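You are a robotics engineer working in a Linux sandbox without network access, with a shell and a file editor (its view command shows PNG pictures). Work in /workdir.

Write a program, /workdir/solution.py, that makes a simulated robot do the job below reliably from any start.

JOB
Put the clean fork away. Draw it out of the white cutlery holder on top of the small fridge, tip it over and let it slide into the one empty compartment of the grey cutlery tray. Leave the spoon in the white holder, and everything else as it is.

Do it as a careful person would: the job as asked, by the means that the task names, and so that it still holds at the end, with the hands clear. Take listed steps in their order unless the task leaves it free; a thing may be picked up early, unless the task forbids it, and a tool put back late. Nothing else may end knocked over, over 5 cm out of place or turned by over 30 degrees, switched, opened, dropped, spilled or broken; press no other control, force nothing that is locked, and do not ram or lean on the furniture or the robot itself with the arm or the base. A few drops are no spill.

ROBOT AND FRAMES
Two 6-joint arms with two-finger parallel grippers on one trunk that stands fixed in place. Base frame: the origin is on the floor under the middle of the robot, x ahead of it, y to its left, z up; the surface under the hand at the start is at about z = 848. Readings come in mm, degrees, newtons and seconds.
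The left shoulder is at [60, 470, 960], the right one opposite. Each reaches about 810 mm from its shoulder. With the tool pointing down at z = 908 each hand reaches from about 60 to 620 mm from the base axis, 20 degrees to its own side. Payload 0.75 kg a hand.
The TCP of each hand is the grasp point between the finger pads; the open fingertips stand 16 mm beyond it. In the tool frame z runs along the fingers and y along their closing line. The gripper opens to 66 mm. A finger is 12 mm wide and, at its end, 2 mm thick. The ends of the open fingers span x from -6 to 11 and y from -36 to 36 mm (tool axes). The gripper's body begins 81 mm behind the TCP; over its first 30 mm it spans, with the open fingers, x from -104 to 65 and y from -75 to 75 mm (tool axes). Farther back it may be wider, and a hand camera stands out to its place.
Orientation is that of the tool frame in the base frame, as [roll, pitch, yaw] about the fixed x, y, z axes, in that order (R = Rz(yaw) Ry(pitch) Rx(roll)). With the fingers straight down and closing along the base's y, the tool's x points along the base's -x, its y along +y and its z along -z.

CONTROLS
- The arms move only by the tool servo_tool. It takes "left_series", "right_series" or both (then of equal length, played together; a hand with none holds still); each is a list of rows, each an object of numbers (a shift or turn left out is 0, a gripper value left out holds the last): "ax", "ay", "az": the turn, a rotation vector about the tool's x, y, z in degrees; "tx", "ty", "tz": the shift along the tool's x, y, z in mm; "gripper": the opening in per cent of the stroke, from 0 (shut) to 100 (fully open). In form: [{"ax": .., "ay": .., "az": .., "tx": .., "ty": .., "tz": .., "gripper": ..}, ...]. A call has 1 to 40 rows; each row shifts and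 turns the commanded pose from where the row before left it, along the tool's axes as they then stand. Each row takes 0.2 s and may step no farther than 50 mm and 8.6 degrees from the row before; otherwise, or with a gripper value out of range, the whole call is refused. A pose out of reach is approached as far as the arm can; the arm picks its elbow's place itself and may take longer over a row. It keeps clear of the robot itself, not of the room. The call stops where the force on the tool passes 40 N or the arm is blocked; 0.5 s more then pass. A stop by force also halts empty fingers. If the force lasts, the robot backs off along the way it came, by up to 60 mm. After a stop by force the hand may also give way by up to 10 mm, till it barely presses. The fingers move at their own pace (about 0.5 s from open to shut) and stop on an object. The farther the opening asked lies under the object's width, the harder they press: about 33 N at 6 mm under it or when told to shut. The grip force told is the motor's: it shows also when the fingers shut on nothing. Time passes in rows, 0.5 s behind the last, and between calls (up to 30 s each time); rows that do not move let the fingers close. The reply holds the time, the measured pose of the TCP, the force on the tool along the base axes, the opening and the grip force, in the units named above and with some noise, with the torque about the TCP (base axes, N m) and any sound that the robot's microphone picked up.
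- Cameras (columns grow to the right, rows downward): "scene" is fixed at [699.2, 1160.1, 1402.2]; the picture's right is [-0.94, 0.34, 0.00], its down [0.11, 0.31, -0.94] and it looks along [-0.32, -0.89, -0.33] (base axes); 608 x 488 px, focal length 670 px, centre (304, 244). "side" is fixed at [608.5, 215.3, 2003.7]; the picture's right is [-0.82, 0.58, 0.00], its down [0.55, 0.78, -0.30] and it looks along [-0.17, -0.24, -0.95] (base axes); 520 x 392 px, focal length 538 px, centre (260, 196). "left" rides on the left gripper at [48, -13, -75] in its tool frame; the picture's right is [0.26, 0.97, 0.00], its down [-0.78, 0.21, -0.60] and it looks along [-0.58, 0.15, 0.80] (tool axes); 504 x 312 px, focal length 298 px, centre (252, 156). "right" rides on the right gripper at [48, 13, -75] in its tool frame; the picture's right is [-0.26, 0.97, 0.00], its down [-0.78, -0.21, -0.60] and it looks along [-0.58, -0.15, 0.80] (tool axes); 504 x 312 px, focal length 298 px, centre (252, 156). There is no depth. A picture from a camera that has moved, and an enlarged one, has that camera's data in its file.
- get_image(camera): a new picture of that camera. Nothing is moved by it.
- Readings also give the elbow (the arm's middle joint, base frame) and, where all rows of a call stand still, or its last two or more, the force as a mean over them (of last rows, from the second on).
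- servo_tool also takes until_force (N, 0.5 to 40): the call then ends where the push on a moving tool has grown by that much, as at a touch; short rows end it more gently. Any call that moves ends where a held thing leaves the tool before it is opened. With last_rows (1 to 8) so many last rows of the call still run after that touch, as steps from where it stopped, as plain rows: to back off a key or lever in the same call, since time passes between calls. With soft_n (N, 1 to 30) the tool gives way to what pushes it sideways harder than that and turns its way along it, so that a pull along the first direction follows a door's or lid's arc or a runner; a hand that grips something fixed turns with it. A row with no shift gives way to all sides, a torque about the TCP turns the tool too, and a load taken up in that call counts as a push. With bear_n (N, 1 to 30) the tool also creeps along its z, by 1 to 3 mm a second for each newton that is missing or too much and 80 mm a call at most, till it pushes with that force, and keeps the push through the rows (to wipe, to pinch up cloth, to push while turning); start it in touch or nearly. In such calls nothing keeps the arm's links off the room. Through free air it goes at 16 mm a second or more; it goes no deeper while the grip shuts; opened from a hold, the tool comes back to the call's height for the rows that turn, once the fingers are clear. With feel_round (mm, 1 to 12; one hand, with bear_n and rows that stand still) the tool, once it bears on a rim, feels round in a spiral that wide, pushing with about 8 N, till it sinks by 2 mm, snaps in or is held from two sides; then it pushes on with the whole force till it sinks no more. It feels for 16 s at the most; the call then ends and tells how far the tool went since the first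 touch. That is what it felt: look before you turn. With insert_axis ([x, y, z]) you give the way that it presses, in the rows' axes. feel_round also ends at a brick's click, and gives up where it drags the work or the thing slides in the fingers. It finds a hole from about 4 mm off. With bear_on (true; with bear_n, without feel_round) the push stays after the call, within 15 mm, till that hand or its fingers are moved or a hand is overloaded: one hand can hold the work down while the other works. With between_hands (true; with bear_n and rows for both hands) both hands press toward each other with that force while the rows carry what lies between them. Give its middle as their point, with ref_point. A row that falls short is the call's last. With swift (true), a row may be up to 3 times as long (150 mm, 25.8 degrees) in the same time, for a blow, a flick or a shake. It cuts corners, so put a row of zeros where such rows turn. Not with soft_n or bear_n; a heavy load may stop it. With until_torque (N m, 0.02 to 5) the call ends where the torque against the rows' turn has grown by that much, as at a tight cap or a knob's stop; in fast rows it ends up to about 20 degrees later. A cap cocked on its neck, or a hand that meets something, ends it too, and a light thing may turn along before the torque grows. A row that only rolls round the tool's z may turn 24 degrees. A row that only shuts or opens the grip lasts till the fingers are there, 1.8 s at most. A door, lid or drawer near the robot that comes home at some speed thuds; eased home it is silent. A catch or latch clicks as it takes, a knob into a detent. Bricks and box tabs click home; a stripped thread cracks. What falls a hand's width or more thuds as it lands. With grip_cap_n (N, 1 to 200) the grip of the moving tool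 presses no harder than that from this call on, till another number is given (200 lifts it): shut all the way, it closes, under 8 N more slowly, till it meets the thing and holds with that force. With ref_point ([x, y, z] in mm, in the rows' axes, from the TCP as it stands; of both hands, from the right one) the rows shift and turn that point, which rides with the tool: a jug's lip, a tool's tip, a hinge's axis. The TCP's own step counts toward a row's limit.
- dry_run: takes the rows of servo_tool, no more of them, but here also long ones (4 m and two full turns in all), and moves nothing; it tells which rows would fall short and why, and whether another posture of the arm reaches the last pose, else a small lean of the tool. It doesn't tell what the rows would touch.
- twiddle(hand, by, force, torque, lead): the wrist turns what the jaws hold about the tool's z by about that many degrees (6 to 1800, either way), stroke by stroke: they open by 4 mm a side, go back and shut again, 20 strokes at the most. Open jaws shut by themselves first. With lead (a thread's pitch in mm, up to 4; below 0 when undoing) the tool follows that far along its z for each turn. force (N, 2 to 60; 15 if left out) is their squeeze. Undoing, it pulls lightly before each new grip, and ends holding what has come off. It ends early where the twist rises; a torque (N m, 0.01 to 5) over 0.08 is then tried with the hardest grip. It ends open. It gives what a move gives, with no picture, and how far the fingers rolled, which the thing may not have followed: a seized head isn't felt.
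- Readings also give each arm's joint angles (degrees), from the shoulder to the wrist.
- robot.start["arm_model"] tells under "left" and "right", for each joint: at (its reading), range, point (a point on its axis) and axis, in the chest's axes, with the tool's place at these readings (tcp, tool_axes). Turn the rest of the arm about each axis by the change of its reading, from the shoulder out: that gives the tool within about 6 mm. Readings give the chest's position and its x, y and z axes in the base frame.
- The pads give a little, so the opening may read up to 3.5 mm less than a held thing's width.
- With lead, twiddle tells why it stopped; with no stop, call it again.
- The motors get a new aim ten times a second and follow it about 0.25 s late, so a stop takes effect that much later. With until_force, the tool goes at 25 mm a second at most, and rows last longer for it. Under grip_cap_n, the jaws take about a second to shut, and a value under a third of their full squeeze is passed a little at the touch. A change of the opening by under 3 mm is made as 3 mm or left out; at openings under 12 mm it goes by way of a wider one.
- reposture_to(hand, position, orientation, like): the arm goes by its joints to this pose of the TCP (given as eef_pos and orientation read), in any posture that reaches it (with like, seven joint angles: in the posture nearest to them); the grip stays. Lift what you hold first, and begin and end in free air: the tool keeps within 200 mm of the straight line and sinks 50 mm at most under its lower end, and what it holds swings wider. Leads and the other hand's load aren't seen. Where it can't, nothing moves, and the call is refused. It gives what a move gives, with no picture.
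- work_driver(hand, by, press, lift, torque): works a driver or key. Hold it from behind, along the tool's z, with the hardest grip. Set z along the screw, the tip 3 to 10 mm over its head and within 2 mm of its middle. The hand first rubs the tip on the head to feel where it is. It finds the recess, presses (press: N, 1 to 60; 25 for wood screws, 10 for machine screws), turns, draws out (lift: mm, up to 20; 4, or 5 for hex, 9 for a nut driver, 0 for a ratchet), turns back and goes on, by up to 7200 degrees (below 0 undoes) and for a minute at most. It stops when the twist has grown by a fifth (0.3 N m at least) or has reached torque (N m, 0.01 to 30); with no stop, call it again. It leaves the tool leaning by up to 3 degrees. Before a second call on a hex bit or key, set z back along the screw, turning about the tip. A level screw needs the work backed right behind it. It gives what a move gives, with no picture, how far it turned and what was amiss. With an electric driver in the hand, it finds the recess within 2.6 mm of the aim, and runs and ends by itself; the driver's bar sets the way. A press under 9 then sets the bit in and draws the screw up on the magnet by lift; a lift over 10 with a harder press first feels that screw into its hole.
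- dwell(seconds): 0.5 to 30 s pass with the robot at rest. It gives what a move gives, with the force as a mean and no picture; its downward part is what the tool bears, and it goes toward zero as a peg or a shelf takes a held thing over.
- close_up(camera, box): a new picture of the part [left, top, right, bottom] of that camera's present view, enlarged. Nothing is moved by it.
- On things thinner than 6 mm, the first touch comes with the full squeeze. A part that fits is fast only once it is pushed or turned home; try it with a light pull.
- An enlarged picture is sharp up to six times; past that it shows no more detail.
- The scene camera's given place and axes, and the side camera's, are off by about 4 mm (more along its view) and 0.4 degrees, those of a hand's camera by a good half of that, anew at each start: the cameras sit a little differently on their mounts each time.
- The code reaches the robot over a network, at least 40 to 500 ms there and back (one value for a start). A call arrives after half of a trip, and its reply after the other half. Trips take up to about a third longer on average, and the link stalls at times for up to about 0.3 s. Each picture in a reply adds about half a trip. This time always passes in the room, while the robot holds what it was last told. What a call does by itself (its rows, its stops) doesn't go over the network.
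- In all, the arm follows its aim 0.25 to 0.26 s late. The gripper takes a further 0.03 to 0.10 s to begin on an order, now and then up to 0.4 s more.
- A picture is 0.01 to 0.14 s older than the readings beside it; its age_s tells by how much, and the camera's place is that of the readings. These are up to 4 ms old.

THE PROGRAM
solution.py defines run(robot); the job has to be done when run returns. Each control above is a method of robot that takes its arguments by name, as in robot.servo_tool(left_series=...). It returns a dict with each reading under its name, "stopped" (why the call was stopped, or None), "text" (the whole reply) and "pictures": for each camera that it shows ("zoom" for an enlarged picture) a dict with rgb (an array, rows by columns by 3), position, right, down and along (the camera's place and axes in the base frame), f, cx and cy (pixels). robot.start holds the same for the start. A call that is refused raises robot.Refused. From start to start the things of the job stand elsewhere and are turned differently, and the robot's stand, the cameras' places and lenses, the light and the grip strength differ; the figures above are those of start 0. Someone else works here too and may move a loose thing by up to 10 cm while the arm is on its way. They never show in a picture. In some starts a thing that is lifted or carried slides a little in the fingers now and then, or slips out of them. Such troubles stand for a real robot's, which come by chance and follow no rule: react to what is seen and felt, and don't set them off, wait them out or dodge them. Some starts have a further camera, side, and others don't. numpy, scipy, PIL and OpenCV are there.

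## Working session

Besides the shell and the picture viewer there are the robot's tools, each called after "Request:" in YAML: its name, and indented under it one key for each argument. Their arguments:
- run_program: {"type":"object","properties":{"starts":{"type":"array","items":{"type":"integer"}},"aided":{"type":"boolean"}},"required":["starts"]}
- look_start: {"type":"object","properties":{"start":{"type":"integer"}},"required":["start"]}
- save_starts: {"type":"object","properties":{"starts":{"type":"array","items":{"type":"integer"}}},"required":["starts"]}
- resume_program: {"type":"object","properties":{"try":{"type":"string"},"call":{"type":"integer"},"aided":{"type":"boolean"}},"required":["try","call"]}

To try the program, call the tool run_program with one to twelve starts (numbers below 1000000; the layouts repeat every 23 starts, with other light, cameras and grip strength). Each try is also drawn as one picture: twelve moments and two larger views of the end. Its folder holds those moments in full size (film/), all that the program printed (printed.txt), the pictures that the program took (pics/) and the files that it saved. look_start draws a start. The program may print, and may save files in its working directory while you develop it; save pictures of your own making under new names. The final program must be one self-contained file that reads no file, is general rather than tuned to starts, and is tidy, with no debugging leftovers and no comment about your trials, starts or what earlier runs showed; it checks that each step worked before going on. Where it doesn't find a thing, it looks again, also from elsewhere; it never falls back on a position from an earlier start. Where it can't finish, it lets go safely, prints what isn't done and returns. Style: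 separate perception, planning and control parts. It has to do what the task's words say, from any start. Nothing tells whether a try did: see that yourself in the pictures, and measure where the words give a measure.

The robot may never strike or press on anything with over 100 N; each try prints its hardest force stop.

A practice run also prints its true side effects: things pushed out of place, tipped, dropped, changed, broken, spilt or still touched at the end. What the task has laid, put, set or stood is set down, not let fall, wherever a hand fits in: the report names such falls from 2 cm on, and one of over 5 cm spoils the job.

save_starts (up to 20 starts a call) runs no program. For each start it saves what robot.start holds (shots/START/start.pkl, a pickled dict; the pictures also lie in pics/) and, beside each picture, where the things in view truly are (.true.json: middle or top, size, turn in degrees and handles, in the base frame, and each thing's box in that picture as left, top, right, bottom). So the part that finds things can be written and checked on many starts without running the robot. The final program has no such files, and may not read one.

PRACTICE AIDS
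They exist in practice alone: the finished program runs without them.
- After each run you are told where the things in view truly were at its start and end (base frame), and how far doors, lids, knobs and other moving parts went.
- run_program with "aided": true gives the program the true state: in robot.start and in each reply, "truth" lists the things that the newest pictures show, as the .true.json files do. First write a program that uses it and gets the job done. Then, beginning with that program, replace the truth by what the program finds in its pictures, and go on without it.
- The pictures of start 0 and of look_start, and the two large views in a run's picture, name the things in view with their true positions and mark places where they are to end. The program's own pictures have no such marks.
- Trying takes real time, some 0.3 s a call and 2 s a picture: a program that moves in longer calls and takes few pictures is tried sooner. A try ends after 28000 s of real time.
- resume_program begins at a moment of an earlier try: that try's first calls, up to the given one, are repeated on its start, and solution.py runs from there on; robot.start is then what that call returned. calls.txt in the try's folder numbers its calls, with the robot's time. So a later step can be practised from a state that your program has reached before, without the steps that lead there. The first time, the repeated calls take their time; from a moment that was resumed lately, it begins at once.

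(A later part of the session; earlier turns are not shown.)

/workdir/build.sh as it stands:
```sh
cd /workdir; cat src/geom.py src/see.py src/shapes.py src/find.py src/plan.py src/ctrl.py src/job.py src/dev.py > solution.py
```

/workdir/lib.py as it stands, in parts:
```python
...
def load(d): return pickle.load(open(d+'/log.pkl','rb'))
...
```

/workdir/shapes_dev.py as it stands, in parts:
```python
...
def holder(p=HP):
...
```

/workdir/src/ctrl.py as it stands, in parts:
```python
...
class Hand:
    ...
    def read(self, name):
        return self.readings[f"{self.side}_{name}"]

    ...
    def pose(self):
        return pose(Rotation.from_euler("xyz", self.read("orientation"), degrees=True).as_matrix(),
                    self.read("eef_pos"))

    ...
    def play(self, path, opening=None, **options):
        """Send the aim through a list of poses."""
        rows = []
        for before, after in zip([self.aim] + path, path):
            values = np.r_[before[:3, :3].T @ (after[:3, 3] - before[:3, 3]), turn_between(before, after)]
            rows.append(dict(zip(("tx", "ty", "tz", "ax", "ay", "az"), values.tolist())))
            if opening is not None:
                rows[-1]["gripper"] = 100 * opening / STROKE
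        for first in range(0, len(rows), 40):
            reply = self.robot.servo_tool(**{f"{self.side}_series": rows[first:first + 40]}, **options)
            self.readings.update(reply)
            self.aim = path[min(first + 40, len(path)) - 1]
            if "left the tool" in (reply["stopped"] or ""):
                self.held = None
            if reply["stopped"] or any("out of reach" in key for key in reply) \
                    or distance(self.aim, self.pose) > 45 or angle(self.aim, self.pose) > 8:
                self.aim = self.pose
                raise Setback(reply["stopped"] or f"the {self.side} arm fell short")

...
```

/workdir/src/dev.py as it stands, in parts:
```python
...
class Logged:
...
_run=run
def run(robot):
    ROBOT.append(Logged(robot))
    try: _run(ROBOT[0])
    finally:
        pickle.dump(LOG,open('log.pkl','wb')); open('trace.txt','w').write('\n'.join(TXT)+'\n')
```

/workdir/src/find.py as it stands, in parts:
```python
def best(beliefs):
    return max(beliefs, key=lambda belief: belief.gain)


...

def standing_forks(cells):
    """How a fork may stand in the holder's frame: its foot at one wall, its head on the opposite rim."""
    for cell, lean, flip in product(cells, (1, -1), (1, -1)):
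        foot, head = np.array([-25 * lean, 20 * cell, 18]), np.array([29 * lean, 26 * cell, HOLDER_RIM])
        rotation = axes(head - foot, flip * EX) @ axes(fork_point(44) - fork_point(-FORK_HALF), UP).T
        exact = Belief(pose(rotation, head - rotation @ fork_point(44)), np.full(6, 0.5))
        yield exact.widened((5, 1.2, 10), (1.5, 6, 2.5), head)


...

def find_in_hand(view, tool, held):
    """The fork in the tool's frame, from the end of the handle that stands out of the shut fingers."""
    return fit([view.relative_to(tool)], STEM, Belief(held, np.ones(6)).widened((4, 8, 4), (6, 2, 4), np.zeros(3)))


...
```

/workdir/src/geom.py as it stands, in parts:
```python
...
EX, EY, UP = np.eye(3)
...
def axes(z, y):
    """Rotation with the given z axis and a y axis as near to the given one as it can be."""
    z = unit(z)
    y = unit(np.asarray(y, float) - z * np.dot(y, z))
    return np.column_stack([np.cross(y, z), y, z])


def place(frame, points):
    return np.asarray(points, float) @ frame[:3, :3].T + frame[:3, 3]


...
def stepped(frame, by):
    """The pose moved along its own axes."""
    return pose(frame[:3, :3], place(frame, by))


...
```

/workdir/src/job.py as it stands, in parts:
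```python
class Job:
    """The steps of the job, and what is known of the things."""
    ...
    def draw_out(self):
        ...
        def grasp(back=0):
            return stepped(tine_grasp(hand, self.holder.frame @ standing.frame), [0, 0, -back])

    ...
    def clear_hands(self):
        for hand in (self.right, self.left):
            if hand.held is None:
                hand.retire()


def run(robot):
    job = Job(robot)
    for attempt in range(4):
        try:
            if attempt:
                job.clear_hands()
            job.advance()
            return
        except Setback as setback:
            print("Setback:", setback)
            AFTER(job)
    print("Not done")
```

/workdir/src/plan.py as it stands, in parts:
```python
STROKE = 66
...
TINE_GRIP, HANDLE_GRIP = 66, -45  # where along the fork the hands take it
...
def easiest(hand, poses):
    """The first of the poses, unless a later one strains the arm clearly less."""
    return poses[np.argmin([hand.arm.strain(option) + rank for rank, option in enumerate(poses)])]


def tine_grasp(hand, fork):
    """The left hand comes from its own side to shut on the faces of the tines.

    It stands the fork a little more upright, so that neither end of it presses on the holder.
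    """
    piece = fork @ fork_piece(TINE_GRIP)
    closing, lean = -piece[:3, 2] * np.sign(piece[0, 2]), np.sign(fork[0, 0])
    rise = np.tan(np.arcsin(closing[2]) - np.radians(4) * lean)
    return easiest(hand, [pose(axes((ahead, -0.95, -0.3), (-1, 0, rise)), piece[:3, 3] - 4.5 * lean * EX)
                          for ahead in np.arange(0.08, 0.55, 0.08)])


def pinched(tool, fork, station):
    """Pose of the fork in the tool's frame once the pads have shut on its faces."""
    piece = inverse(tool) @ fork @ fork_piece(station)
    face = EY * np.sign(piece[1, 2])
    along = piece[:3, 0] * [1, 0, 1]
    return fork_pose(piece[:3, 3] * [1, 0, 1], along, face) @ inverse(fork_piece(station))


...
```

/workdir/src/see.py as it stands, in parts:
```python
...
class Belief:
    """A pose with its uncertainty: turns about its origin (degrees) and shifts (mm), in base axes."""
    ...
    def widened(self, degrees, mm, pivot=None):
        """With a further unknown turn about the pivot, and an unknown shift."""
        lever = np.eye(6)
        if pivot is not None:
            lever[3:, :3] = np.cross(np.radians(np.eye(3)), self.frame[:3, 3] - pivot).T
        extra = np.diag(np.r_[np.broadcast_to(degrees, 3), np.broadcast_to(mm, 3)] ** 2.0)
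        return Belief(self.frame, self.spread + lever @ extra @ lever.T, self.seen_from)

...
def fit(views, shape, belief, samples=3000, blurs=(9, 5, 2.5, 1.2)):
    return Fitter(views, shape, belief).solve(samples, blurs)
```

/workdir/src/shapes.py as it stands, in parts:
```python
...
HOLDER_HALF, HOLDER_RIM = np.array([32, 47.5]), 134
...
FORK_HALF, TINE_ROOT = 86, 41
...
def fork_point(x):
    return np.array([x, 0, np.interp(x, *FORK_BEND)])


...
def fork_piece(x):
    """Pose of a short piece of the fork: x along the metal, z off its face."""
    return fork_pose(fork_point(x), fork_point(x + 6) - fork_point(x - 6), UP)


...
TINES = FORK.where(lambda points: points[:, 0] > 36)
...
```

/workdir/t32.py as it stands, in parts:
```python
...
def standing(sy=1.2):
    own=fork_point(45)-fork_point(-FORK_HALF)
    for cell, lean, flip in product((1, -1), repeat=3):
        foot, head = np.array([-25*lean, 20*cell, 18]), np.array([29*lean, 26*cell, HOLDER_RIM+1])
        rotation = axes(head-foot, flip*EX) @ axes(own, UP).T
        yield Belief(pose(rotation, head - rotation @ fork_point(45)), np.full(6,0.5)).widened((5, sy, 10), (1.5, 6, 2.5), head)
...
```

View /workdir/v/a.png

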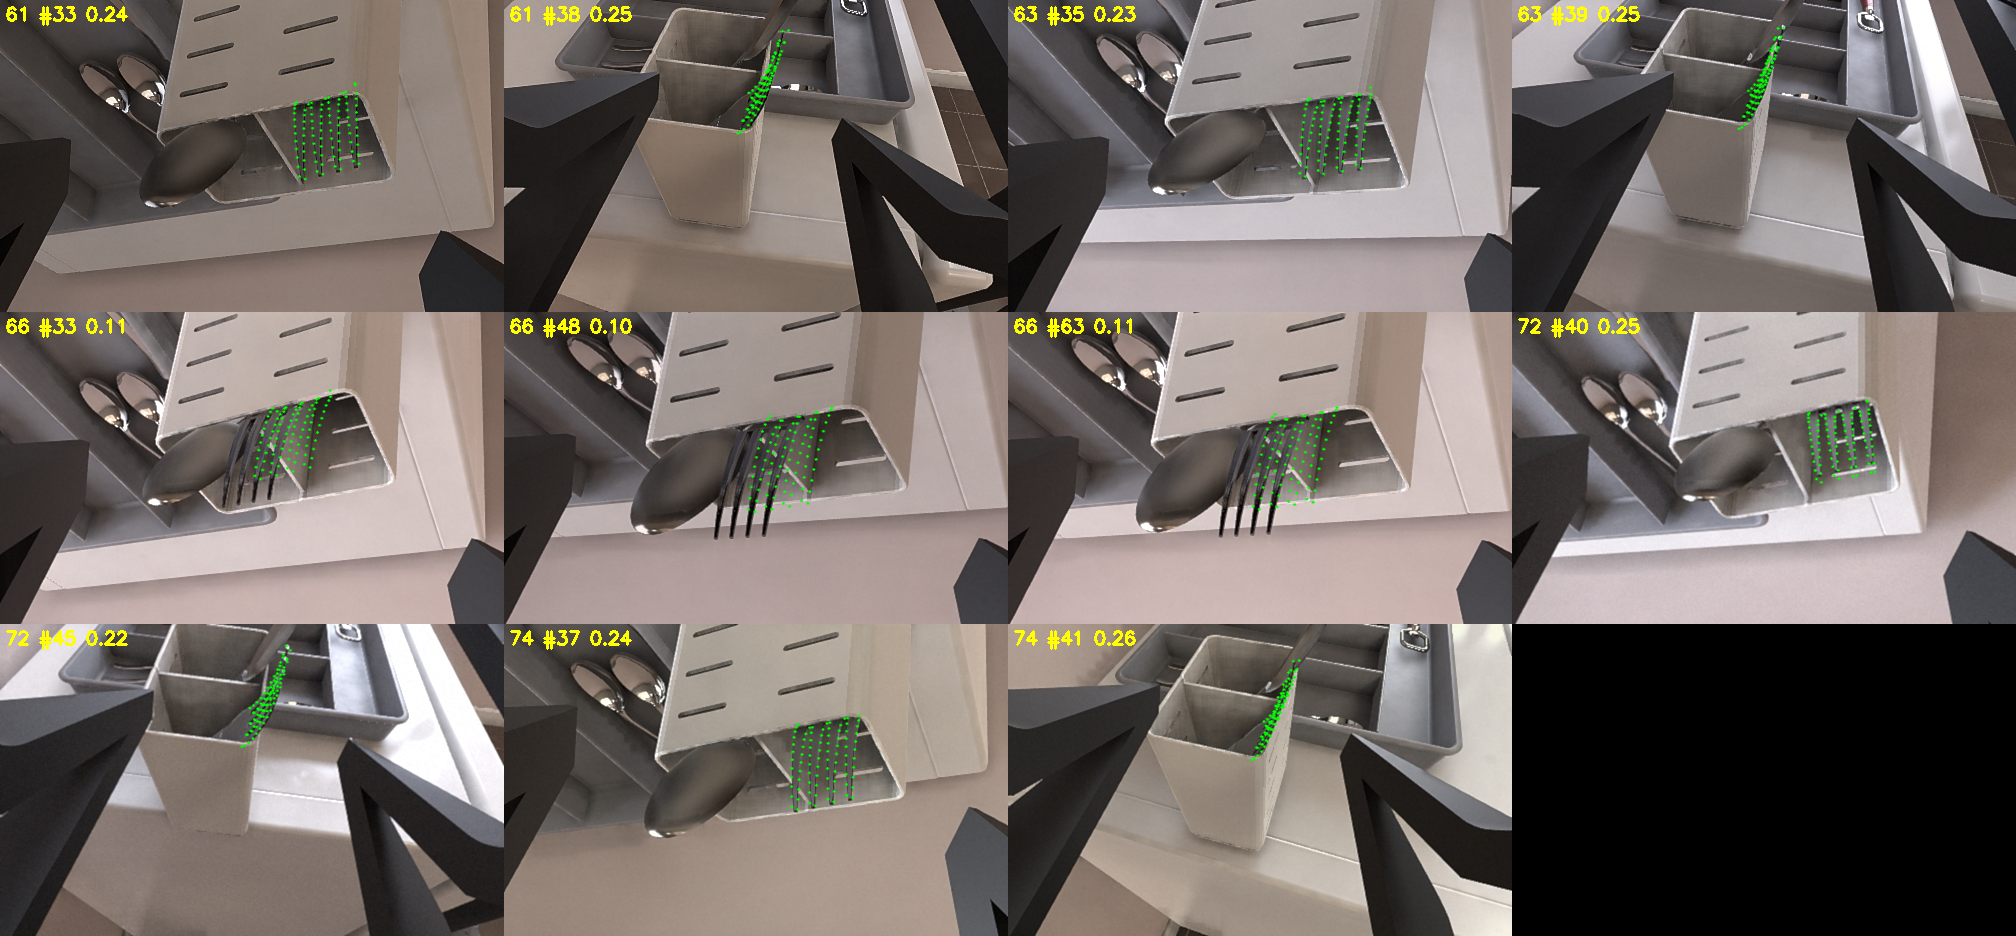

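```bash
cd /workdir; python3 - <<'E'
s=open('src/find.py').read()
a=s.index('def standing_forks'); b=s.index('def find_in_hand')
s=s[:a]+'''def standing_forks(cells, foot_x, head_y):
    """How a fork may stand in the holder's frame: its head on the front or back rim, either face in front."""
    for cell, lean, flip in product(cells, (1, -1), (1, -1)):
        foot, head = np.array([-foot_x * lean, 20 * cell, 18]), np.array([29 * lean, head_y * cell, HOLDER_RIM])
        rotation = axes(head - foot, flip * EX) @ axes(fork_point(44) - fork_point(-FORK_HALF), UP).T
        yield Belief(pose(rotation, head - rotation @ fork_point(44)), np.full(6, 0.5)), head


def find_tines(views, cells):
    """Mostly the fork's foot has slid to the opposite wall; else it may be anywhere in the cell."""
    def look(foot_x, head_y, degrees, mm):
        return best(fit(views, TINES, belief.widened(degrees, mm, head), blurs=(9, 5, 2.5, 1.5))
                    for belief, head in standing_forks(cells, foot_x, head_y))

    settled = look(25, 26, (5, 1.2, 10), (1.5, 6, 2.5))
    if settled.gain > 0.2:
        return settled
    other = best(look(12, head_y, (6, 5, 15), (3, 5, 3)) for head_y in (12, 28))
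    return other if other.gain > settled.gain + 0.03 else settled


'''+s[b:]
open('src/find.py','w').write(s)
s=open('src/plan.py').read()
a=s.index('def tine_grasp'); b=s.index('def pinched')
s=s[:a]+'''def tine_grasp(hand, holder, standing):
    """The left hand comes from its own side to shut on the faces of the tines.

    It stands the fork a little more upright, so that neither end presses on the holder,
    and its fingertips stop short of the spoon's cell.
    """
    piece = holder @ standing @ fork_piece(TINE_GRIP)
    closing, lean = -piece[:3, 2] * np.sign(piece[0, 2]), np.sign(standing[0, 0])
    rise = np.tan(np.arcsin(closing[2]) - np.radians(4) * lean)
    short = np.clip(22 - abs(place(standing, fork_point(TINE_GRIP))[1]), 0, 14)
    return easiest(hand, [stepped(pose(axes((ahead, -0.95, -0.3), (-1, 0, rise)), piece[:3, 3] - 4.5 * lean * EX),
                                  [0, 0, -short]) for ahead in np.arange(0.08, 0.55, 0.08)])


'''+s[b:]
open('src/plan.py','w').write(s)
s=open('src/job.py').read()
s=s.replace("tine_grasp(hand, self.holder.frame @ standing.frame)","tine_grasp(hand, self.holder.frame, standing.frame)")
open('src/job.py','w').write(s)
s=open('src/ctrl.py').read()
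s=s.replace('rows[-1]["gripper"] = 100 * opening / STROKE','rows[-1]["gripper"] = 100 * min(1, opening / STROKE)')
open('src/ctrl.py','w').write(s)
s=open('src/dev.py').read()
s=s.replace("""def run(robot):
    ROBOT.append(Logged(robot))
""","""def run(robot):
    ROBOT.append(Logged(robot))
    if robot.start['time']>1:
        now=dict(ROBOT[0].start); import glob
        for d in sorted(glob.glob('/workdir/runs/0*/log.pkl'))[::-1]:
            if any(k in d for k in RESUME):
                L=pickle.load(open(d,'rb'))
                if any(t not in('fit','start') and r.get('left_eef_pos') and abs(r['time']-now['time'])<.3 and np.allclose(r['left_eef_pos'],now['left_eef_pos'],atol=1.5) for t,r in L): break
        print('resumed from',d); ROBOT[0].start=L[0][1]; init=Job.__init__
        def again(self,r):
            init(self,r); self.left.readings.update(now)
            for h in(self.left,self.right): h.aim=h.pose
            self.cells=(1,); self.clear_hands()
        Job.__init__=again
""").replace("SLIP=","RESUME=('012_start40','015_start66')\nSLIP=",1)
open('src/dev.py','w').write(s)
E
sed -i "s/^SLIP=.*/SLIP=None/" src/dev.py; sh build.sh; grep -n 'emulated' runs/015_start66/trace.txt; sed -n 17,20p runs/015_start66/calls.txt
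```

```text
54:  !! emulated in row 5: the held thing left the tool []
17 31.1 s servo_tool
18 34.0 s servo_tool
19 36.1 s dwell
20 36.3 s get_image
```

Request:
resume_program:
  try: "012_start40"
  call: 25
  aided: true

```text
start 40: the program ran to its end; ended at 145 s after 61 calls; force stops 0; side effects: none; picture: runs/016_start40/film.png
truly, at the start (base frame, mm): fork middle [562.0, 136.0, 947.0], turned 160.0 degrees; cutlery tray top [601.0, -122.0, 854.0], turned 90.0 degrees; tablespoon middle [560.0, 95.0, 951.0], turned -175.0 degrees; bottle opener middle [426.0, -250.0, 866.0], turned 94.0 degrees; teaspoon middle [542.0, -1.0, 861.0], turned 180.0 degrees; spoon middle [588.0, -197.0, 863.0], turned 179.0 degrees; cutlery tray middle [568.0, -170.0, 870.0], turned 90.0 degrees; spoon middle [618.0, -240.0, 863.0], turned -179.0 degrees; spoon middle [602.0, -278.0, 885.0], turned 89.0 degrees; cutlery holder middle [568.0, 110.0, 917.0], turned 90.0 degrees
truly, at the end (base frame, mm): fork middle [589.0, -111.0, 861.0], turned 2.0 degrees; cutlery tray top [600.0, -123.0, 854.0], turned 90.0 degrees; tablespoon middle [554.0, 96.0, 951.0], turned -172.0 degrees; bottle opener middle [425.0, -251.0, 866.0], turned 94.0 degrees; cutlery tray middle [567.0, -171.0, 870.0], turned 90.0 degrees; spoon middle [587.0, -198.0, 863.0], turned 179.0 degrees; teaspoon middle [541.0, -2.0, 861.0], turned -180.0 degrees; spoon middle [617.0, -240.0, 863.0], turned -179.0 degrees; spoon middle [601.0, -279.0, 885.0], turned 89.0 degrees; teaspoon middle [657.0, -53.0, 861.0], turned -180.0 degrees; teaspoon middle [659.0, -23.0, 861.0], turned -180.0 degrees; cutlery holder middle [562.0, 112.0, 917.0], turned 92.0 degrees
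truly, parts that move: light switch rocker turns from -7 (shut) to 7 (open) degrees: 7 at the start, 7 to 7 on the way, 7 at the end
resumed from /workdir/runs/012_start40/log.pkl
```

Request:
resume_program:
  try: "015_start66"
  call: 19
  aided: true

```text
start 66: the program ran to its end; ended at 162 s after 80 calls; force stops 0; side effects: none; picture: runs/017_start66/film.png
truly, at the start (base frame, mm): fork middle [603.0, 36.0, 947.0], turned 160.0 degrees; cutlery tray top [642.0, -222.0, 854.0], turned 90.0 degrees; tablespoon middle [601.0, -5.0, 951.0], turned -175.0 degrees; bottle opener middle [467.0, -350.0, 866.0], turned 94.0 degrees; teaspoon middle [583.0, -101.0, 861.0], turned 180.0 degrees; cutlery holder middle [609.0, 10.0, 917.0], turned 90.0 degrees; cutlery tray middle [609.0, -270.0, 870.0], turned 90.0 degrees; spoon middle [629.0, -297.0, 863.0], turned 179.0 degrees; spoon middle [659.0, -340.0, 863.0], turned -179.0 degrees; spoon middle [643.0, -378.0, 885.0], turned 89.0 degrees; teaspoon middle [699.0, -152.0, 861.0], turned -180.0 degrees; teaspoon middle [701.0, -122.0, 861.0], turned -180.0 degrees
truly, at the end (base frame, mm): fork middle [636.0, -221.0, 861.0], turned 1.0 degrees; cutlery tray top [642.0, -222.0, 854.0], turned 90.0 degrees; tablespoon middle [597.0, -3.0, 951.0], turned -171.0 degrees; bottle opener middle [467.0, -350.0, 866.0], turned 94.0 degrees; spoon middle [629.0, -297.0, 863.0], turned 179.0 degrees; cutlery tray middle [609.0, -270.0, 870.0], turned 90.0 degrees; teaspoon middle [583.0, -101.0, 861.0], turned 180.0 degrees; spoon middle [659.0, -340.0, 863.0], turned -179.0 degrees; spoon middle [643.0, -378.0, 885.0], turned 89.0 degrees; teaspoon middle [699.0, -152.0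, 861.0], turned -180.0 degrees; teaspoon middle [701.0, -122.0, 861.0], turned -180.0 degrees; cutlery holder middle [604.0, 14.0, 917.0], turned 92.0 degrees
resumed from /workdir/runs/015_start66/log.pkl
```

```bash
cd /workdir; for d in 016_start40 017_start66; do grep '# standing\|# opening\|# held\|# taken' runs/$d/trace.txt; grep 'fit TINES' runs/$d/trace.txt | awk '{printf "%s ",$6}'; echo; grep 'fit STEM' runs/$d/trace.txt | head -4; done; sed -i "s/^SLIP=.*/SLIP=(('hand_over','lay_down')[int(time.time()*1000)%2],4,(0.1,0.95))/" src/dev.py; sed -i 's/for attempt in range(4)/for attempt in range(ATTEMPTS)/' src/job.py; echo "ATTEMPTS=1" >> src/dev.py; sh build.sh
```

```text
   # standing 0.20 [15. 18. 92.] [ 0.42 -0.1   0.9 ] [ 0.91  0.01 -0.42]
   # opening 3.00 20.00
   # held [-62. -15.  15.] [ 0.98  0.19 -0.08]
   # taken 0.38 [-0. -1.  5.] 1.40
0.21 0.19 0.09 0.11 0.20 0.13 0.04 0.06 0.22 0.12 0.02 0.08 0.23 0.12 0.05 0.11 
      fit STEM m 0.51 g 0.51 d [ 19 -11  22] r [ 4 -2 -2]
      fit STEM m 0.35 g 0.35 d [  5 -10   9] r [-3  3 -1]
      fit STEM m 0.33 g 0.32 d [-3  4  2] r [0 0 0]
      fit STEM m 0.22 g 0.20 d [-1  0 -5] r [-1  1  2]
   # standing 0.17 [-12.  11.  95.] [-0.33  0.    0.94] [ 0.94 -0.03  0.33]
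   # opening 3.00 23.60
   # held [-62. -15.  31.] [ 0.94  0.19 -0.3 ]
   # taken 0.38 [ 0. -3.  4.] 1.10
0.02 0.02 0.11 0.08 0.03 0.03 0.16 0.22 0.04 0.04 0.12 0.19 0.03 0.04 0.18 0.07 0.04 0.03 0.19 0.18 0.04 0.05 0.18 0.17 0.02 0.01 0.12 0.05 0.02 0.02 0.18 0.13 0.02 0.02 0.17 0.08 0.01 0.02 0.13 0.05 0.02 0.02 0.17 0.12 0.02 0.02 0.17 0.13 
      fit STEM m 0.41 g 0.41 d [-6 10 -9] r [ 4 -4 -2]
      fit STEM m 0.30 g 0.30 d [-4  8 -1] r [-4  3 -1]
      fit STEM m 0.28 g 0.28 d [1 1 4] r [1 0 0]
      fit STEM m 0.29 g 0.29 d [-1  0  3] r [-1  0  1]
```

Request:
run_program:
  starts: [75,76,77,78,79,80,81,82,83,84]
  aided: true

```text
start 75: the program ran to its end; ended at 45 s after 29 calls; force stops 0; side effects: none; picture: runs/018_start75/film.png
truly, at the start (base frame, mm): fork middle [512.0, 86.0, 947.0], turned 160.0 degrees; cutlery tray top [551.0, -172.0, 854.0], turned 90.0 degrees; tablespoon middle [510.0, 45.0, 951.0], turned -175.0 degrees; teaspoon middle [492.0, -51.0, 861.0], turned 180.0 degrees; bottle opener middle [376.0, -300.0, 866.0], turned 94.0 degrees; cutlery tray middle [518.0, -220.0, 870.0], turned 90.0 degrees; spoon middle [538.0, -247.0, 863.0], turned 179.0 degrees; cutlery holder middle [518.0, 60.0, 917.0], turned 90.0 degrees; spoon middle [568.0, -290.0, 863.0], turned -179.0 degrees; teaspoon middle [608.0, -102.0, 861.0], turned -180.0 degrees; spoon middle [552.0, -328.0, 885.0], turned 89.0 degrees; teaspoon middle [610.0, -72.0, 861.0], turned -180.0 degrees
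truly, at the end (base frame, mm): fork middle [509.0, 71.0, 944.0], turned -135.0 degrees; cutlery tray top [551.0, -172.0, 854.0], turned 90.0 degrees; tablespoon middle [501.0, 44.0, 951.0], turned -175.0 degrees; cutlery holder middle [510.0, 60.0, 917.0], turned 85.0 degrees; bottle opener middle [376.0, -300.0, 866.0], turned 94.0 degrees; teaspoon middle [492.0, -51.0, 861.0], turned 180.0 degrees; teaspoon middle [610.0, -72.0, 861.0], turned -180.0 degrees; teaspoon middle [608.0, -102.0, 861.0], turned -180.0 degrees; spoon middle [538.0, -247.0, 863.0], turned 179.0 degrees; cutlery tray middle [518.0, -220.0, 870.0], turned 90.0 degrees; spoon middle [568.0, -290.0, 863.0], turned -179.0 degrees; spoon middle [552.0, -328.0, 885.0], turned 89.0 degrees
24 hand_over:778 !! emulated in row 1: the held thing left the tool []
Setback: emulated in row 1: the held thing left the tool
Not done

start 76: the program ran to its end; ended at 57 s after 26 calls; force stops 0; side effects: table fork was dropped, not set down; picture: runs/018_start76/film.png
truly, at the start (base frame, mm): fork middle [606.0, 174.0, 941.0], turned 153.0 degrees; cutlery tray top [643.0, -91.0, 854.0], turned 90.0 degrees; tablespoon middle [603.0, 136.0, 948.0], turned 173.0 degrees; bottle opener middle [468.0, -219.0, 866.0], turned 94.0 degrees; teaspoon middle [584.0, 30.0, 861.0], turned -180.0 degrees; spoon middle [630.0, -166.0, 863.0], turned 179.0 degrees; cutlery tray middle [610.0, -139.0, 870.0], turned 90.0 degrees; spoon middle [660.0, -209.0, 863.0], turned -179.0 degrees; spoon middle [644.0, -247.0, 885.0], turned 89.0 degrees
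truly, at the end (base frame, mm): fork middle [458.0, 87.0, 856.0], turned 165.0 degrees; cutlery tray top [643.0, -91.0, 854.0], turned 90.0 degrees; tablespoon middle [602.0, 136.0, 948.0], turned 173.0 degrees; bottle opener middle [468.0, -219.0, 866.0], turned 94.0 degrees; cutlery holder middle [610.0, 146.0, 914.0], turned 90.0 degrees; teaspoon middle [584.0, 30.0, 861.0], turned -180.0 degrees; teaspoon middle [702.0, 9.0, 861.0], turned -180.0 degrees; teaspoon middle [700.0, -21.0, 861.0], turned -180.0 degrees; cutlery tray middle [610.0, -139.0, 870.0], turned 90.0 degrees; spoon middle [630.0, -166.0, 863.0], turned 179.0 degrees; spoon middle [660.0, -209.0, 863.0], turned -179.0 degrees; spoon middle [644.0, -247.0, 885.0], turned 89.0 degrees
truly, parts that move: light switch rocker turns from -7 (shut) to 7 (open) degrees: 7 at the start, 7 to 7 on the way, 7 at the end
21 hand_over:778 !! emulated in row 5: the held thing left the tool ['heard: thud, thud']
Setback: emulated in row 5: the held thing left the tool
Not done

start 77: the program ran to its end; ended at 43 s after 24 calls; force stops 0; side effects: table fork was dropped, not set down; picture: runs/018_start77/film.png
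truly, at the start (base frame, mm): fork middle [639.0, 136.0, 947.0], turned 160.0 degrees; cutlery tray top [678.0, -122.0, 854.0], turned 90.0 degrees; tablespoon middle [637.0, 95.0, 951.0], turned -175.0 degrees; bottle opener middle [503.0, -250.0, 866.0], turned 94.0 degrees; cutlery holder middle [645.0, 110.0, 917.0], turned 90.0 degrees; teaspoon middle [619.0, -1.0, 861.0], turned 180.0 degrees; spoon middle [665.0, -197.0, 863.0], turned 179.0 degrees; cutlery tray middle [645.0, -170.0, 870.0], turned 90.0 degrees
truly, at the end (base frame, mm): fork middle [641.0, 135.0, 946.0], turned 160.0 degrees; cutlery tray top [678.0, -122.0, 854.0], turned 90.0 degrees; tablespoon middle [637.0, 95.0, 951.0], turned -175.0 degrees; cutlery holder middle [645.0, 111.0, 917.0], turned 90.0 degrees; bottle opener middle [503.0, -250.0, 866.0], turned 94.0 degrees; teaspoon middle [619.0, -1.0, 861.0], turned 180.0 degrees; teaspoon middle [737.0, -22.0, 861.0], turned -180.0 degrees; teaspoon middle [735.0, -52.0, 861.0], turned -180.0 degrees; spoon middle [665.0, -197.0, 863.0], turned 179.0 degrees; cutlery tray middle [645.0, -170.0, 870.0], turned 90.0 degrees; spoon middle [695.0, -240.0, 863.0], turned -179.0 degrees; spoon middle [679.0, -278.0, 885.0], turned 89.0 degrees
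19 hand_over:778 !! emulated in row 1: the held thing left the tool []
Setback: emulated in row 1: the held thing left the tool
Not done

start 78: the program ran to its end; ended at 40 s after 24 calls; force stops 0; side effects: none; picture: runs/018_start78/film.png
truly, at the start (base frame, mm): fork middle [574.0, 86.0, 947.0], turned 160.0 degrees; cutlery tray top [613.0, -172.0, 854.0], turned 90.0 degrees; tablespoon middle [572.0, 45.0, 951.0], turned -175.0 degrees; bottle opener middle [438.0, -300.0, 866.0], turned 94.0 degrees; teaspoon middle [554.0, -51.0, 861.0], turned 180.0 degrees; cutlery tray middle [580.0, -220.0, 870.0], turned 90.0 degrees; spoon middle [600.0, -247.0, 863.0], turned 179.0 degrees; cutlery holder middle [580.0, 60.0, 917.0], turned 90.0 degrees
truly, at the end (base frame, mm): fork middle [352.0, 10.0, 853.0], turned 13.0 degrees; cutlery tray top [613.0, -172.0, 854.0], turned 90.0 degrees; tablespoon middle [572.0, 44.0, 951.0], turned -175.0 degrees; cutlery holder middle [580.0, 60.0, 917.0], turned 89.0 degrees; bottle opener middle [438.0, -300.0, 866.0], turned 94.0 degrees; teaspoon middle [554.0, -51.0, 861.0], turned -180.0 degrees; teaspoon middle [672.0, -72.0, 861.0], turned -180.0 degrees; teaspoon middle [670.0, -102.0, 861.0], turned -180.0 degrees; spoon middle [600.0, -247.0, 863.0], turned 179.0 degrees; cutlery tray middle [580.0, -220.0, 870.0], turned 90.0 degrees; spoon middle [630.0, -290.0, 863.0], turned -179.0 degrees; spoon middle [614.0, -328.0, 885.0], turned 89.0 degrees
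truly, parts that move: light switch rocker turns from -7 (shut) to 7 (open) degrees: 7 at the start, 7 to 7 on the way, 7 at the end
19 hand_over:778 !! emulated in row 3: the held thing left the tool ['heard: thud']
Setback: emulated in row 3: the held thing left the tool
Not done

start 79: the program ran to its end; ended at 68 s after 50 calls; force stops 0; side effects: table fork was dropped, not set down; picture: runs/018_start79/film.png
truly, at the start (base frame, mm): fork middle [604.0, 43.0, 947.0], turned 160.0 degrees; cutlery tray top [643.0, -215.0, 854.0], turned 90.0 degrees; tablespoon middle [602.0, 2.0, 951.0], turned -175.0 degrees; bottle opener middle [468.0, -343.0, 866.0], turned 94.0 degrees; cutlery holder middle [610.0, 17.0, 917.0], turned 90.0 degrees; teaspoon middle [584.0, -94.0, 861.0], turned 180.0 degrees; spoon middle [630.0, -290.0, 863.0], turned 179.0 degrees; cutlery tray middle [610.0, -263.0, 870.0], turned 90.0 degrees
truly, at the end (base frame, mm): fork middle [412.0, -48.0, 857.0], turned 69.0 degrees; cutlery tray top [643.0, -215.0, 854.0], turned 90.0 degrees; tablespoon middle [601.0, 3.0, 951.0], turned -176.0 degrees; teaspoon middle [584.0, -94.0, 861.0], turned 180.0 degrees; cutlery holder middle [609.0, 18.0, 917.0], turned 89.0 degrees; cutlery tray middle [610.0, -263.0, 870.0], turned 90.0 degrees; teaspoon middle [702.0, -115.0, 861.0], turned -180.0 degrees; teaspoon middle [700.0, -145.0, 861.0], turned -180.0 degrees; spoon middle [630.0, -290.0, 863.0], turned 179.0 degrees; bottle opener middle [468.0, -343.0, 866.0], turned 94.0 degrees; spoon middle [660.0, -333.0, 863.0], turned -179.0 degrees; spoon middle [644.0, -371.0, 885.0], turned 89.0 degrees
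45 lay_down:827 !! emulated in row 10: the held thing left the tool []
Setback: emulated in row 10: the held thing left the tool
Not done

start 80: the program ran to its end; ended at 47 s after 26 calls; force stops 0; side effects: table fork on the floor; table spoon was pushed out of place; picture: runs/018_start80/film.png
truly, at the start (base frame, mm): fork middle [601.0, 36.0, 947.0], turned 160.0 degrees; cutlery tray top [640.0, -222.0, 854.0], turned 90.0 degrees; tablespoon middle [599.0, -5.0, 951.0], turned -175.0 degrees; bottle opener middle [465.0, -350.0, 866.0], turned 94.0 degrees; teaspoon middle [581.0, -101.0, 861.0], turned 180.0 degrees; spoon middle [627.0, -297.0, 863.0], turned 179.0 degrees; cutlery tray middle [607.0, -270.0, 870.0], turned 90.0 degrees; spoon middle [657.0, -340.0, 863.0], turned -179.0 degrees; spoon middle [641.0, -378.0, 885.0], turned 89.0 degrees; cutlery holder middle [607.0, 10.0, 917.0], turned 90.0 degrees; teaspoon middle [697.0, -152.0, 861.0], turned -180.0 degrees; teaspoon middle [699.0, -122.0, 861.0], turned -180.0 degrees
truly, at the end (base frame, mm): fork middle [377.0, 295.0, 7.0], turned 72.0 degrees; cutlery tray top [640.0, -222.0, 854.0], turned 90.0 degrees; tablespoon middle [605.0, -17.0, 951.0], turned -133.0 degrees; cutlery holder middle [608.0, 11.0, 917.0], turned 89.0 degrees; bottle opener middle [465.0, -350.0, 866.0], turned 94.0 degrees; teaspoon middle [581.0, -101.0, 861.0], turned 180.0 degrees; teaspoon middle [699.0, -122.0, 861.0], turned -180.0 degrees; teaspoon middle [697.0, -152.0, 861.0], turned -180.0 degrees; spoon middle [627.0, -297.0, 863.0], turned 179.0 degrees; cutlery tray middle [607.0, -270.0, 870.0], turned 90.0 degrees; spoon middle [657.0, -340.0, 863.0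], turned -179.0 degrees; spoon middle [641.0, -378.0, 885.0], turned 89.0 degrees
21 hand_over:778 !! emulated in row 3: the held thing left the tool ['heard: thud']
Setback: emulated in row 3: the held thing left the tool
Not done

start 81: the program ran to its end; ended at 56 s after 32 calls; force stops 0; side effects: none; picture: runs/018_start81/film.png
truly, at the start (base frame, mm): fork middle [561.0, 86.0, 947.0], turned 160.0 degrees; cutlery tray top [600.0, -172.0, 854.0], turned 90.0 degrees; tablespoon middle [559.0, 45.0, 951.0], turned -175.0 degrees; bottle opener middle [425.0, -300.0, 866.0], turned 94.0 degrees; teaspoon middle [541.0, -51.0, 861.0], turned 180.0 degrees; spoon middle [587.0, -247.0, 863.0], turned 179.0 degrees; cutlery tray middle [567.0, -220.0, 870.0], turned 90.0 degrees; spoon middle [617.0, -290.0, 863.0], turned -179.0 degrees; spoon middle [601.0, -328.0, 885.0], turned 89.0 degrees; cutlery holder middle [567.0, 60.0, 917.0], turned 90.0 degrees; teaspoon middle [657.0, -102.0, 861.0], turned -180.0 degrees; teaspoon middle [659.0, -72.0, 861.0], turned -180.0 degrees
truly, at the end (base frame, mm): fork middle [543.0, 55.0, 981.0], turned 148.0 degrees; cutlery tray top [600.0, -172.0, 854.0], turned 90.0 degrees; tablespoon middle [558.0, 41.0, 951.0], turned -166.0 degrees; cutlery holder middle [566.0, 60.0, 917.0], turned 90.0 degrees; bottle opener middle [425.0, -300.0, 866.0], turned 94.0 degrees; teaspoon middle [541.0, -51.0, 861.0], turned 180.0 degrees; teaspoon middle [659.0, -72.0, 861.0], turned -180.0 degrees; teaspoon middle [657.0, -102.0, 861.0], turned -180.0 degrees; spoon middle [587.0, -247.0, 863.0], turned 179.0 degrees; cutlery tray middle [567.0, -220.0, 870.0], turned 90.0 degrees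; spoon middle [617.0, -290.0, 863.0], turned -179.0 degrees; spoon middle [601.0, -328.0, 885.0], turned 89.0 degrees
27 hand_over:778 !! emulated in row 3: the held thing left the tool []
Setback: emulated in row 3: the held thing left the tool
Not done

start 82: the program ran to its end; ended at 93 s after 56 calls; force stops 0; side effects: table fork on the floor; picture: runs/018_start82/film.png
truly, at the start (base frame, mm): fork middle [607.0, 86.0, 947.0], turned 160.0 degrees; cutlery tray top [646.0, -172.0, 854.0], turned 90.0 degrees; tablespoon middle [605.0, 45.0, 951.0], turned -175.0 degrees; bottle opener middle [471.0, -300.0, 866.0], turned 94.0 degrees; teaspoon middle [587.0, -51.0, 861.0], turned -180.0 degrees; spoon middle [633.0, -247.0, 863.0], turned 179.0 degrees; cutlery tray middle [613.0, -220.0, 870.0], turned 90.0 degrees; cutlery holder middle [613.0, 60.0, 917.0], turned 90.0 degrees
truly, at the end (base frame, mm): fork middle [254.0, -45.0, 37.0], turned -163.0 degrees; cutlery tray top [646.0, -172.0, 854.0], turned 90.0 degrees; tablespoon middle [604.0, 45.0, 951.0], turned -175.0 degrees; teaspoon middle [587.0, -51.0, 861.0], turned -180.0 degrees; bottle opener middle [471.0, -300.0, 866.0], turned 94.0 degrees; cutlery tray middle [613.0, -220.0, 870.0], turned 90.0 degrees; spoon middle [633.0, -247.0, 863.0], turned 179.0 degrees; cutlery holder middle [612.0, 61.0, 917.0], turned 89.0 degrees; teaspoon middle [703.0, -102.0, 861.0], turned -180.0 degrees; teaspoon middle [705.0, -72.0, 861.0], turned -180.0 degrees; spoon middle [663.0, -290.0, 863.0], turned -179.0 degrees; spoon middle [647.0, -328.0, 885.0], turned 89.0 degrees
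51 lay_down:827 !! emulated in row 20: the held thing left the tool ['heard: thud, thud, thud']
Setback: emulated in row 20: the held thing left the tool
Not done

start 83: the program ran to its end; ended at 72 s after 47 calls; force stops 0; side effects: none; picture: runs/018_start83/film.png
truly, at the start (base frame, mm): fork middle [644.0, 136.0, 947.0], turned 160.0 degrees; cutlery tray top [683.0, -122.0, 854.0], turned 90.0 degrees; tablespoon middle [642.0, 95.0, 951.0], turned -175.0 degrees; bottle opener middle [508.0, -250.0, 866.0], turned 94.0 degrees; teaspoon middle [624.0, -1.0, 861.0], turned 180.0 degrees
truly, at the end (base frame, mm): fork middle [466.0, -69.0, 887.0], turned 5.0 degrees; cutlery tray top [683.0, -122.0, 854.0], turned 90.0 degrees; tablespoon middle [642.0, 95.0, 951.0], turned -176.0 degrees; teaspoon middle [624.0, -1.0, 861.0], turned 180.0 degrees; bottle opener middle [508.0, -250.0, 866.0], turned 94.0 degrees; cutlery tray middle [650.0, -170.0, 870.0], turned 90.0 degrees; spoon middle [670.0, -197.0, 863.0], turned 179.0 degrees; cutlery holder middle [650.0, 111.0, 917.0], turned 89.0 degrees; spoon middle [700.0, -240.0, 863.0], turned -179.0 degrees; teaspoon middle [740.0, -52.0, 861.0], turned -180.0 degrees; spoon middle [684.0, -278.0, 885.0], turned 89.0 degrees; teaspoon middle [742.0, -22.0, 861.0], turned -180.0 degrees
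42 lay_down:827 !! emulated in row 17: the held thing left the tool []
Setback: emulated in row 17: the held thing left the tool
Not done

start 84: the program ran to its end; ended at 83 s after 48 calls; force stops 0; side effects: none; picture: runs/018_start84/film.png
truly, at the start (base frame, mm): fork middle [535.0, 136.0, 947.0], turned 160.0 degrees; cutlery tray top [574.0, -122.0, 854.0], turned 90.0 degrees; tablespoon middle [533.0, 95.0, 951.0], turned -175.0 degrees; bottle opener middle [399.0, -250.0, 866.0], turned 94.0 degrees; teaspoon middle [515.0, -1.0, 861.0], turned 180.0 degrees; cutlery tray middle [541.0, -170.0, 870.0], turned 90.0 degrees; spoon middle [561.0, -197.0, 863.0], turned 179.0 degrees; cutlery holder middle [541.0, 110.0, 917.0], turned 90.0 degrees; spoon middle [591.0, -240.0, 863.0], turned -179.0 degrees; teaspoon middle [631.0, -52.0, 861.0], turned -180.0 degrees; spoon middle [575.0, -278.0, 885.0], turned 89.0 degrees; teaspoon middle [633.0, -22.0, 861.0], turned -180.0 degrees
truly, at the end (base frame, mm): fork middle [386.0, -117.0, 892.0], turned -3.0 degrees; cutlery tray top [574.0, -122.0, 854.0], turned 90.0 degrees; tablespoon middle [532.0, 96.0, 951.0], turned -175.0 degrees; bottle opener middle [399.0, -250.0, 866.0], turned 94.0 degrees; teaspoon middle [515.0, -1.0, 861.0], turned 180.0 degrees; cutlery tray middle [541.0, -170.0, 870.0], turned 90.0 degrees; spoon middle [561.0, -197.0, 863.0], turned 179.0 degrees; spoon middle [591.0, -240.0, 863.0], turned -179.0 degrees; spoon middle [575.0, -278.0, 885.0], turned 89.0 degrees; teaspoon middle [631.0, -52.0, 861.0], turned -180.0 degrees; cutlery holder middle [540.0, 111.0, 917.0], turned 90.0 degrees; teaspoon middle [633.0, -22.0, 861.0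], turned -180.0 degrees
43 lay_down:827 !! emulated in row 34: the held thing left the tool ['heard: thud']
Setback: emulated in row 34: the held thing left the tool
Not done
```

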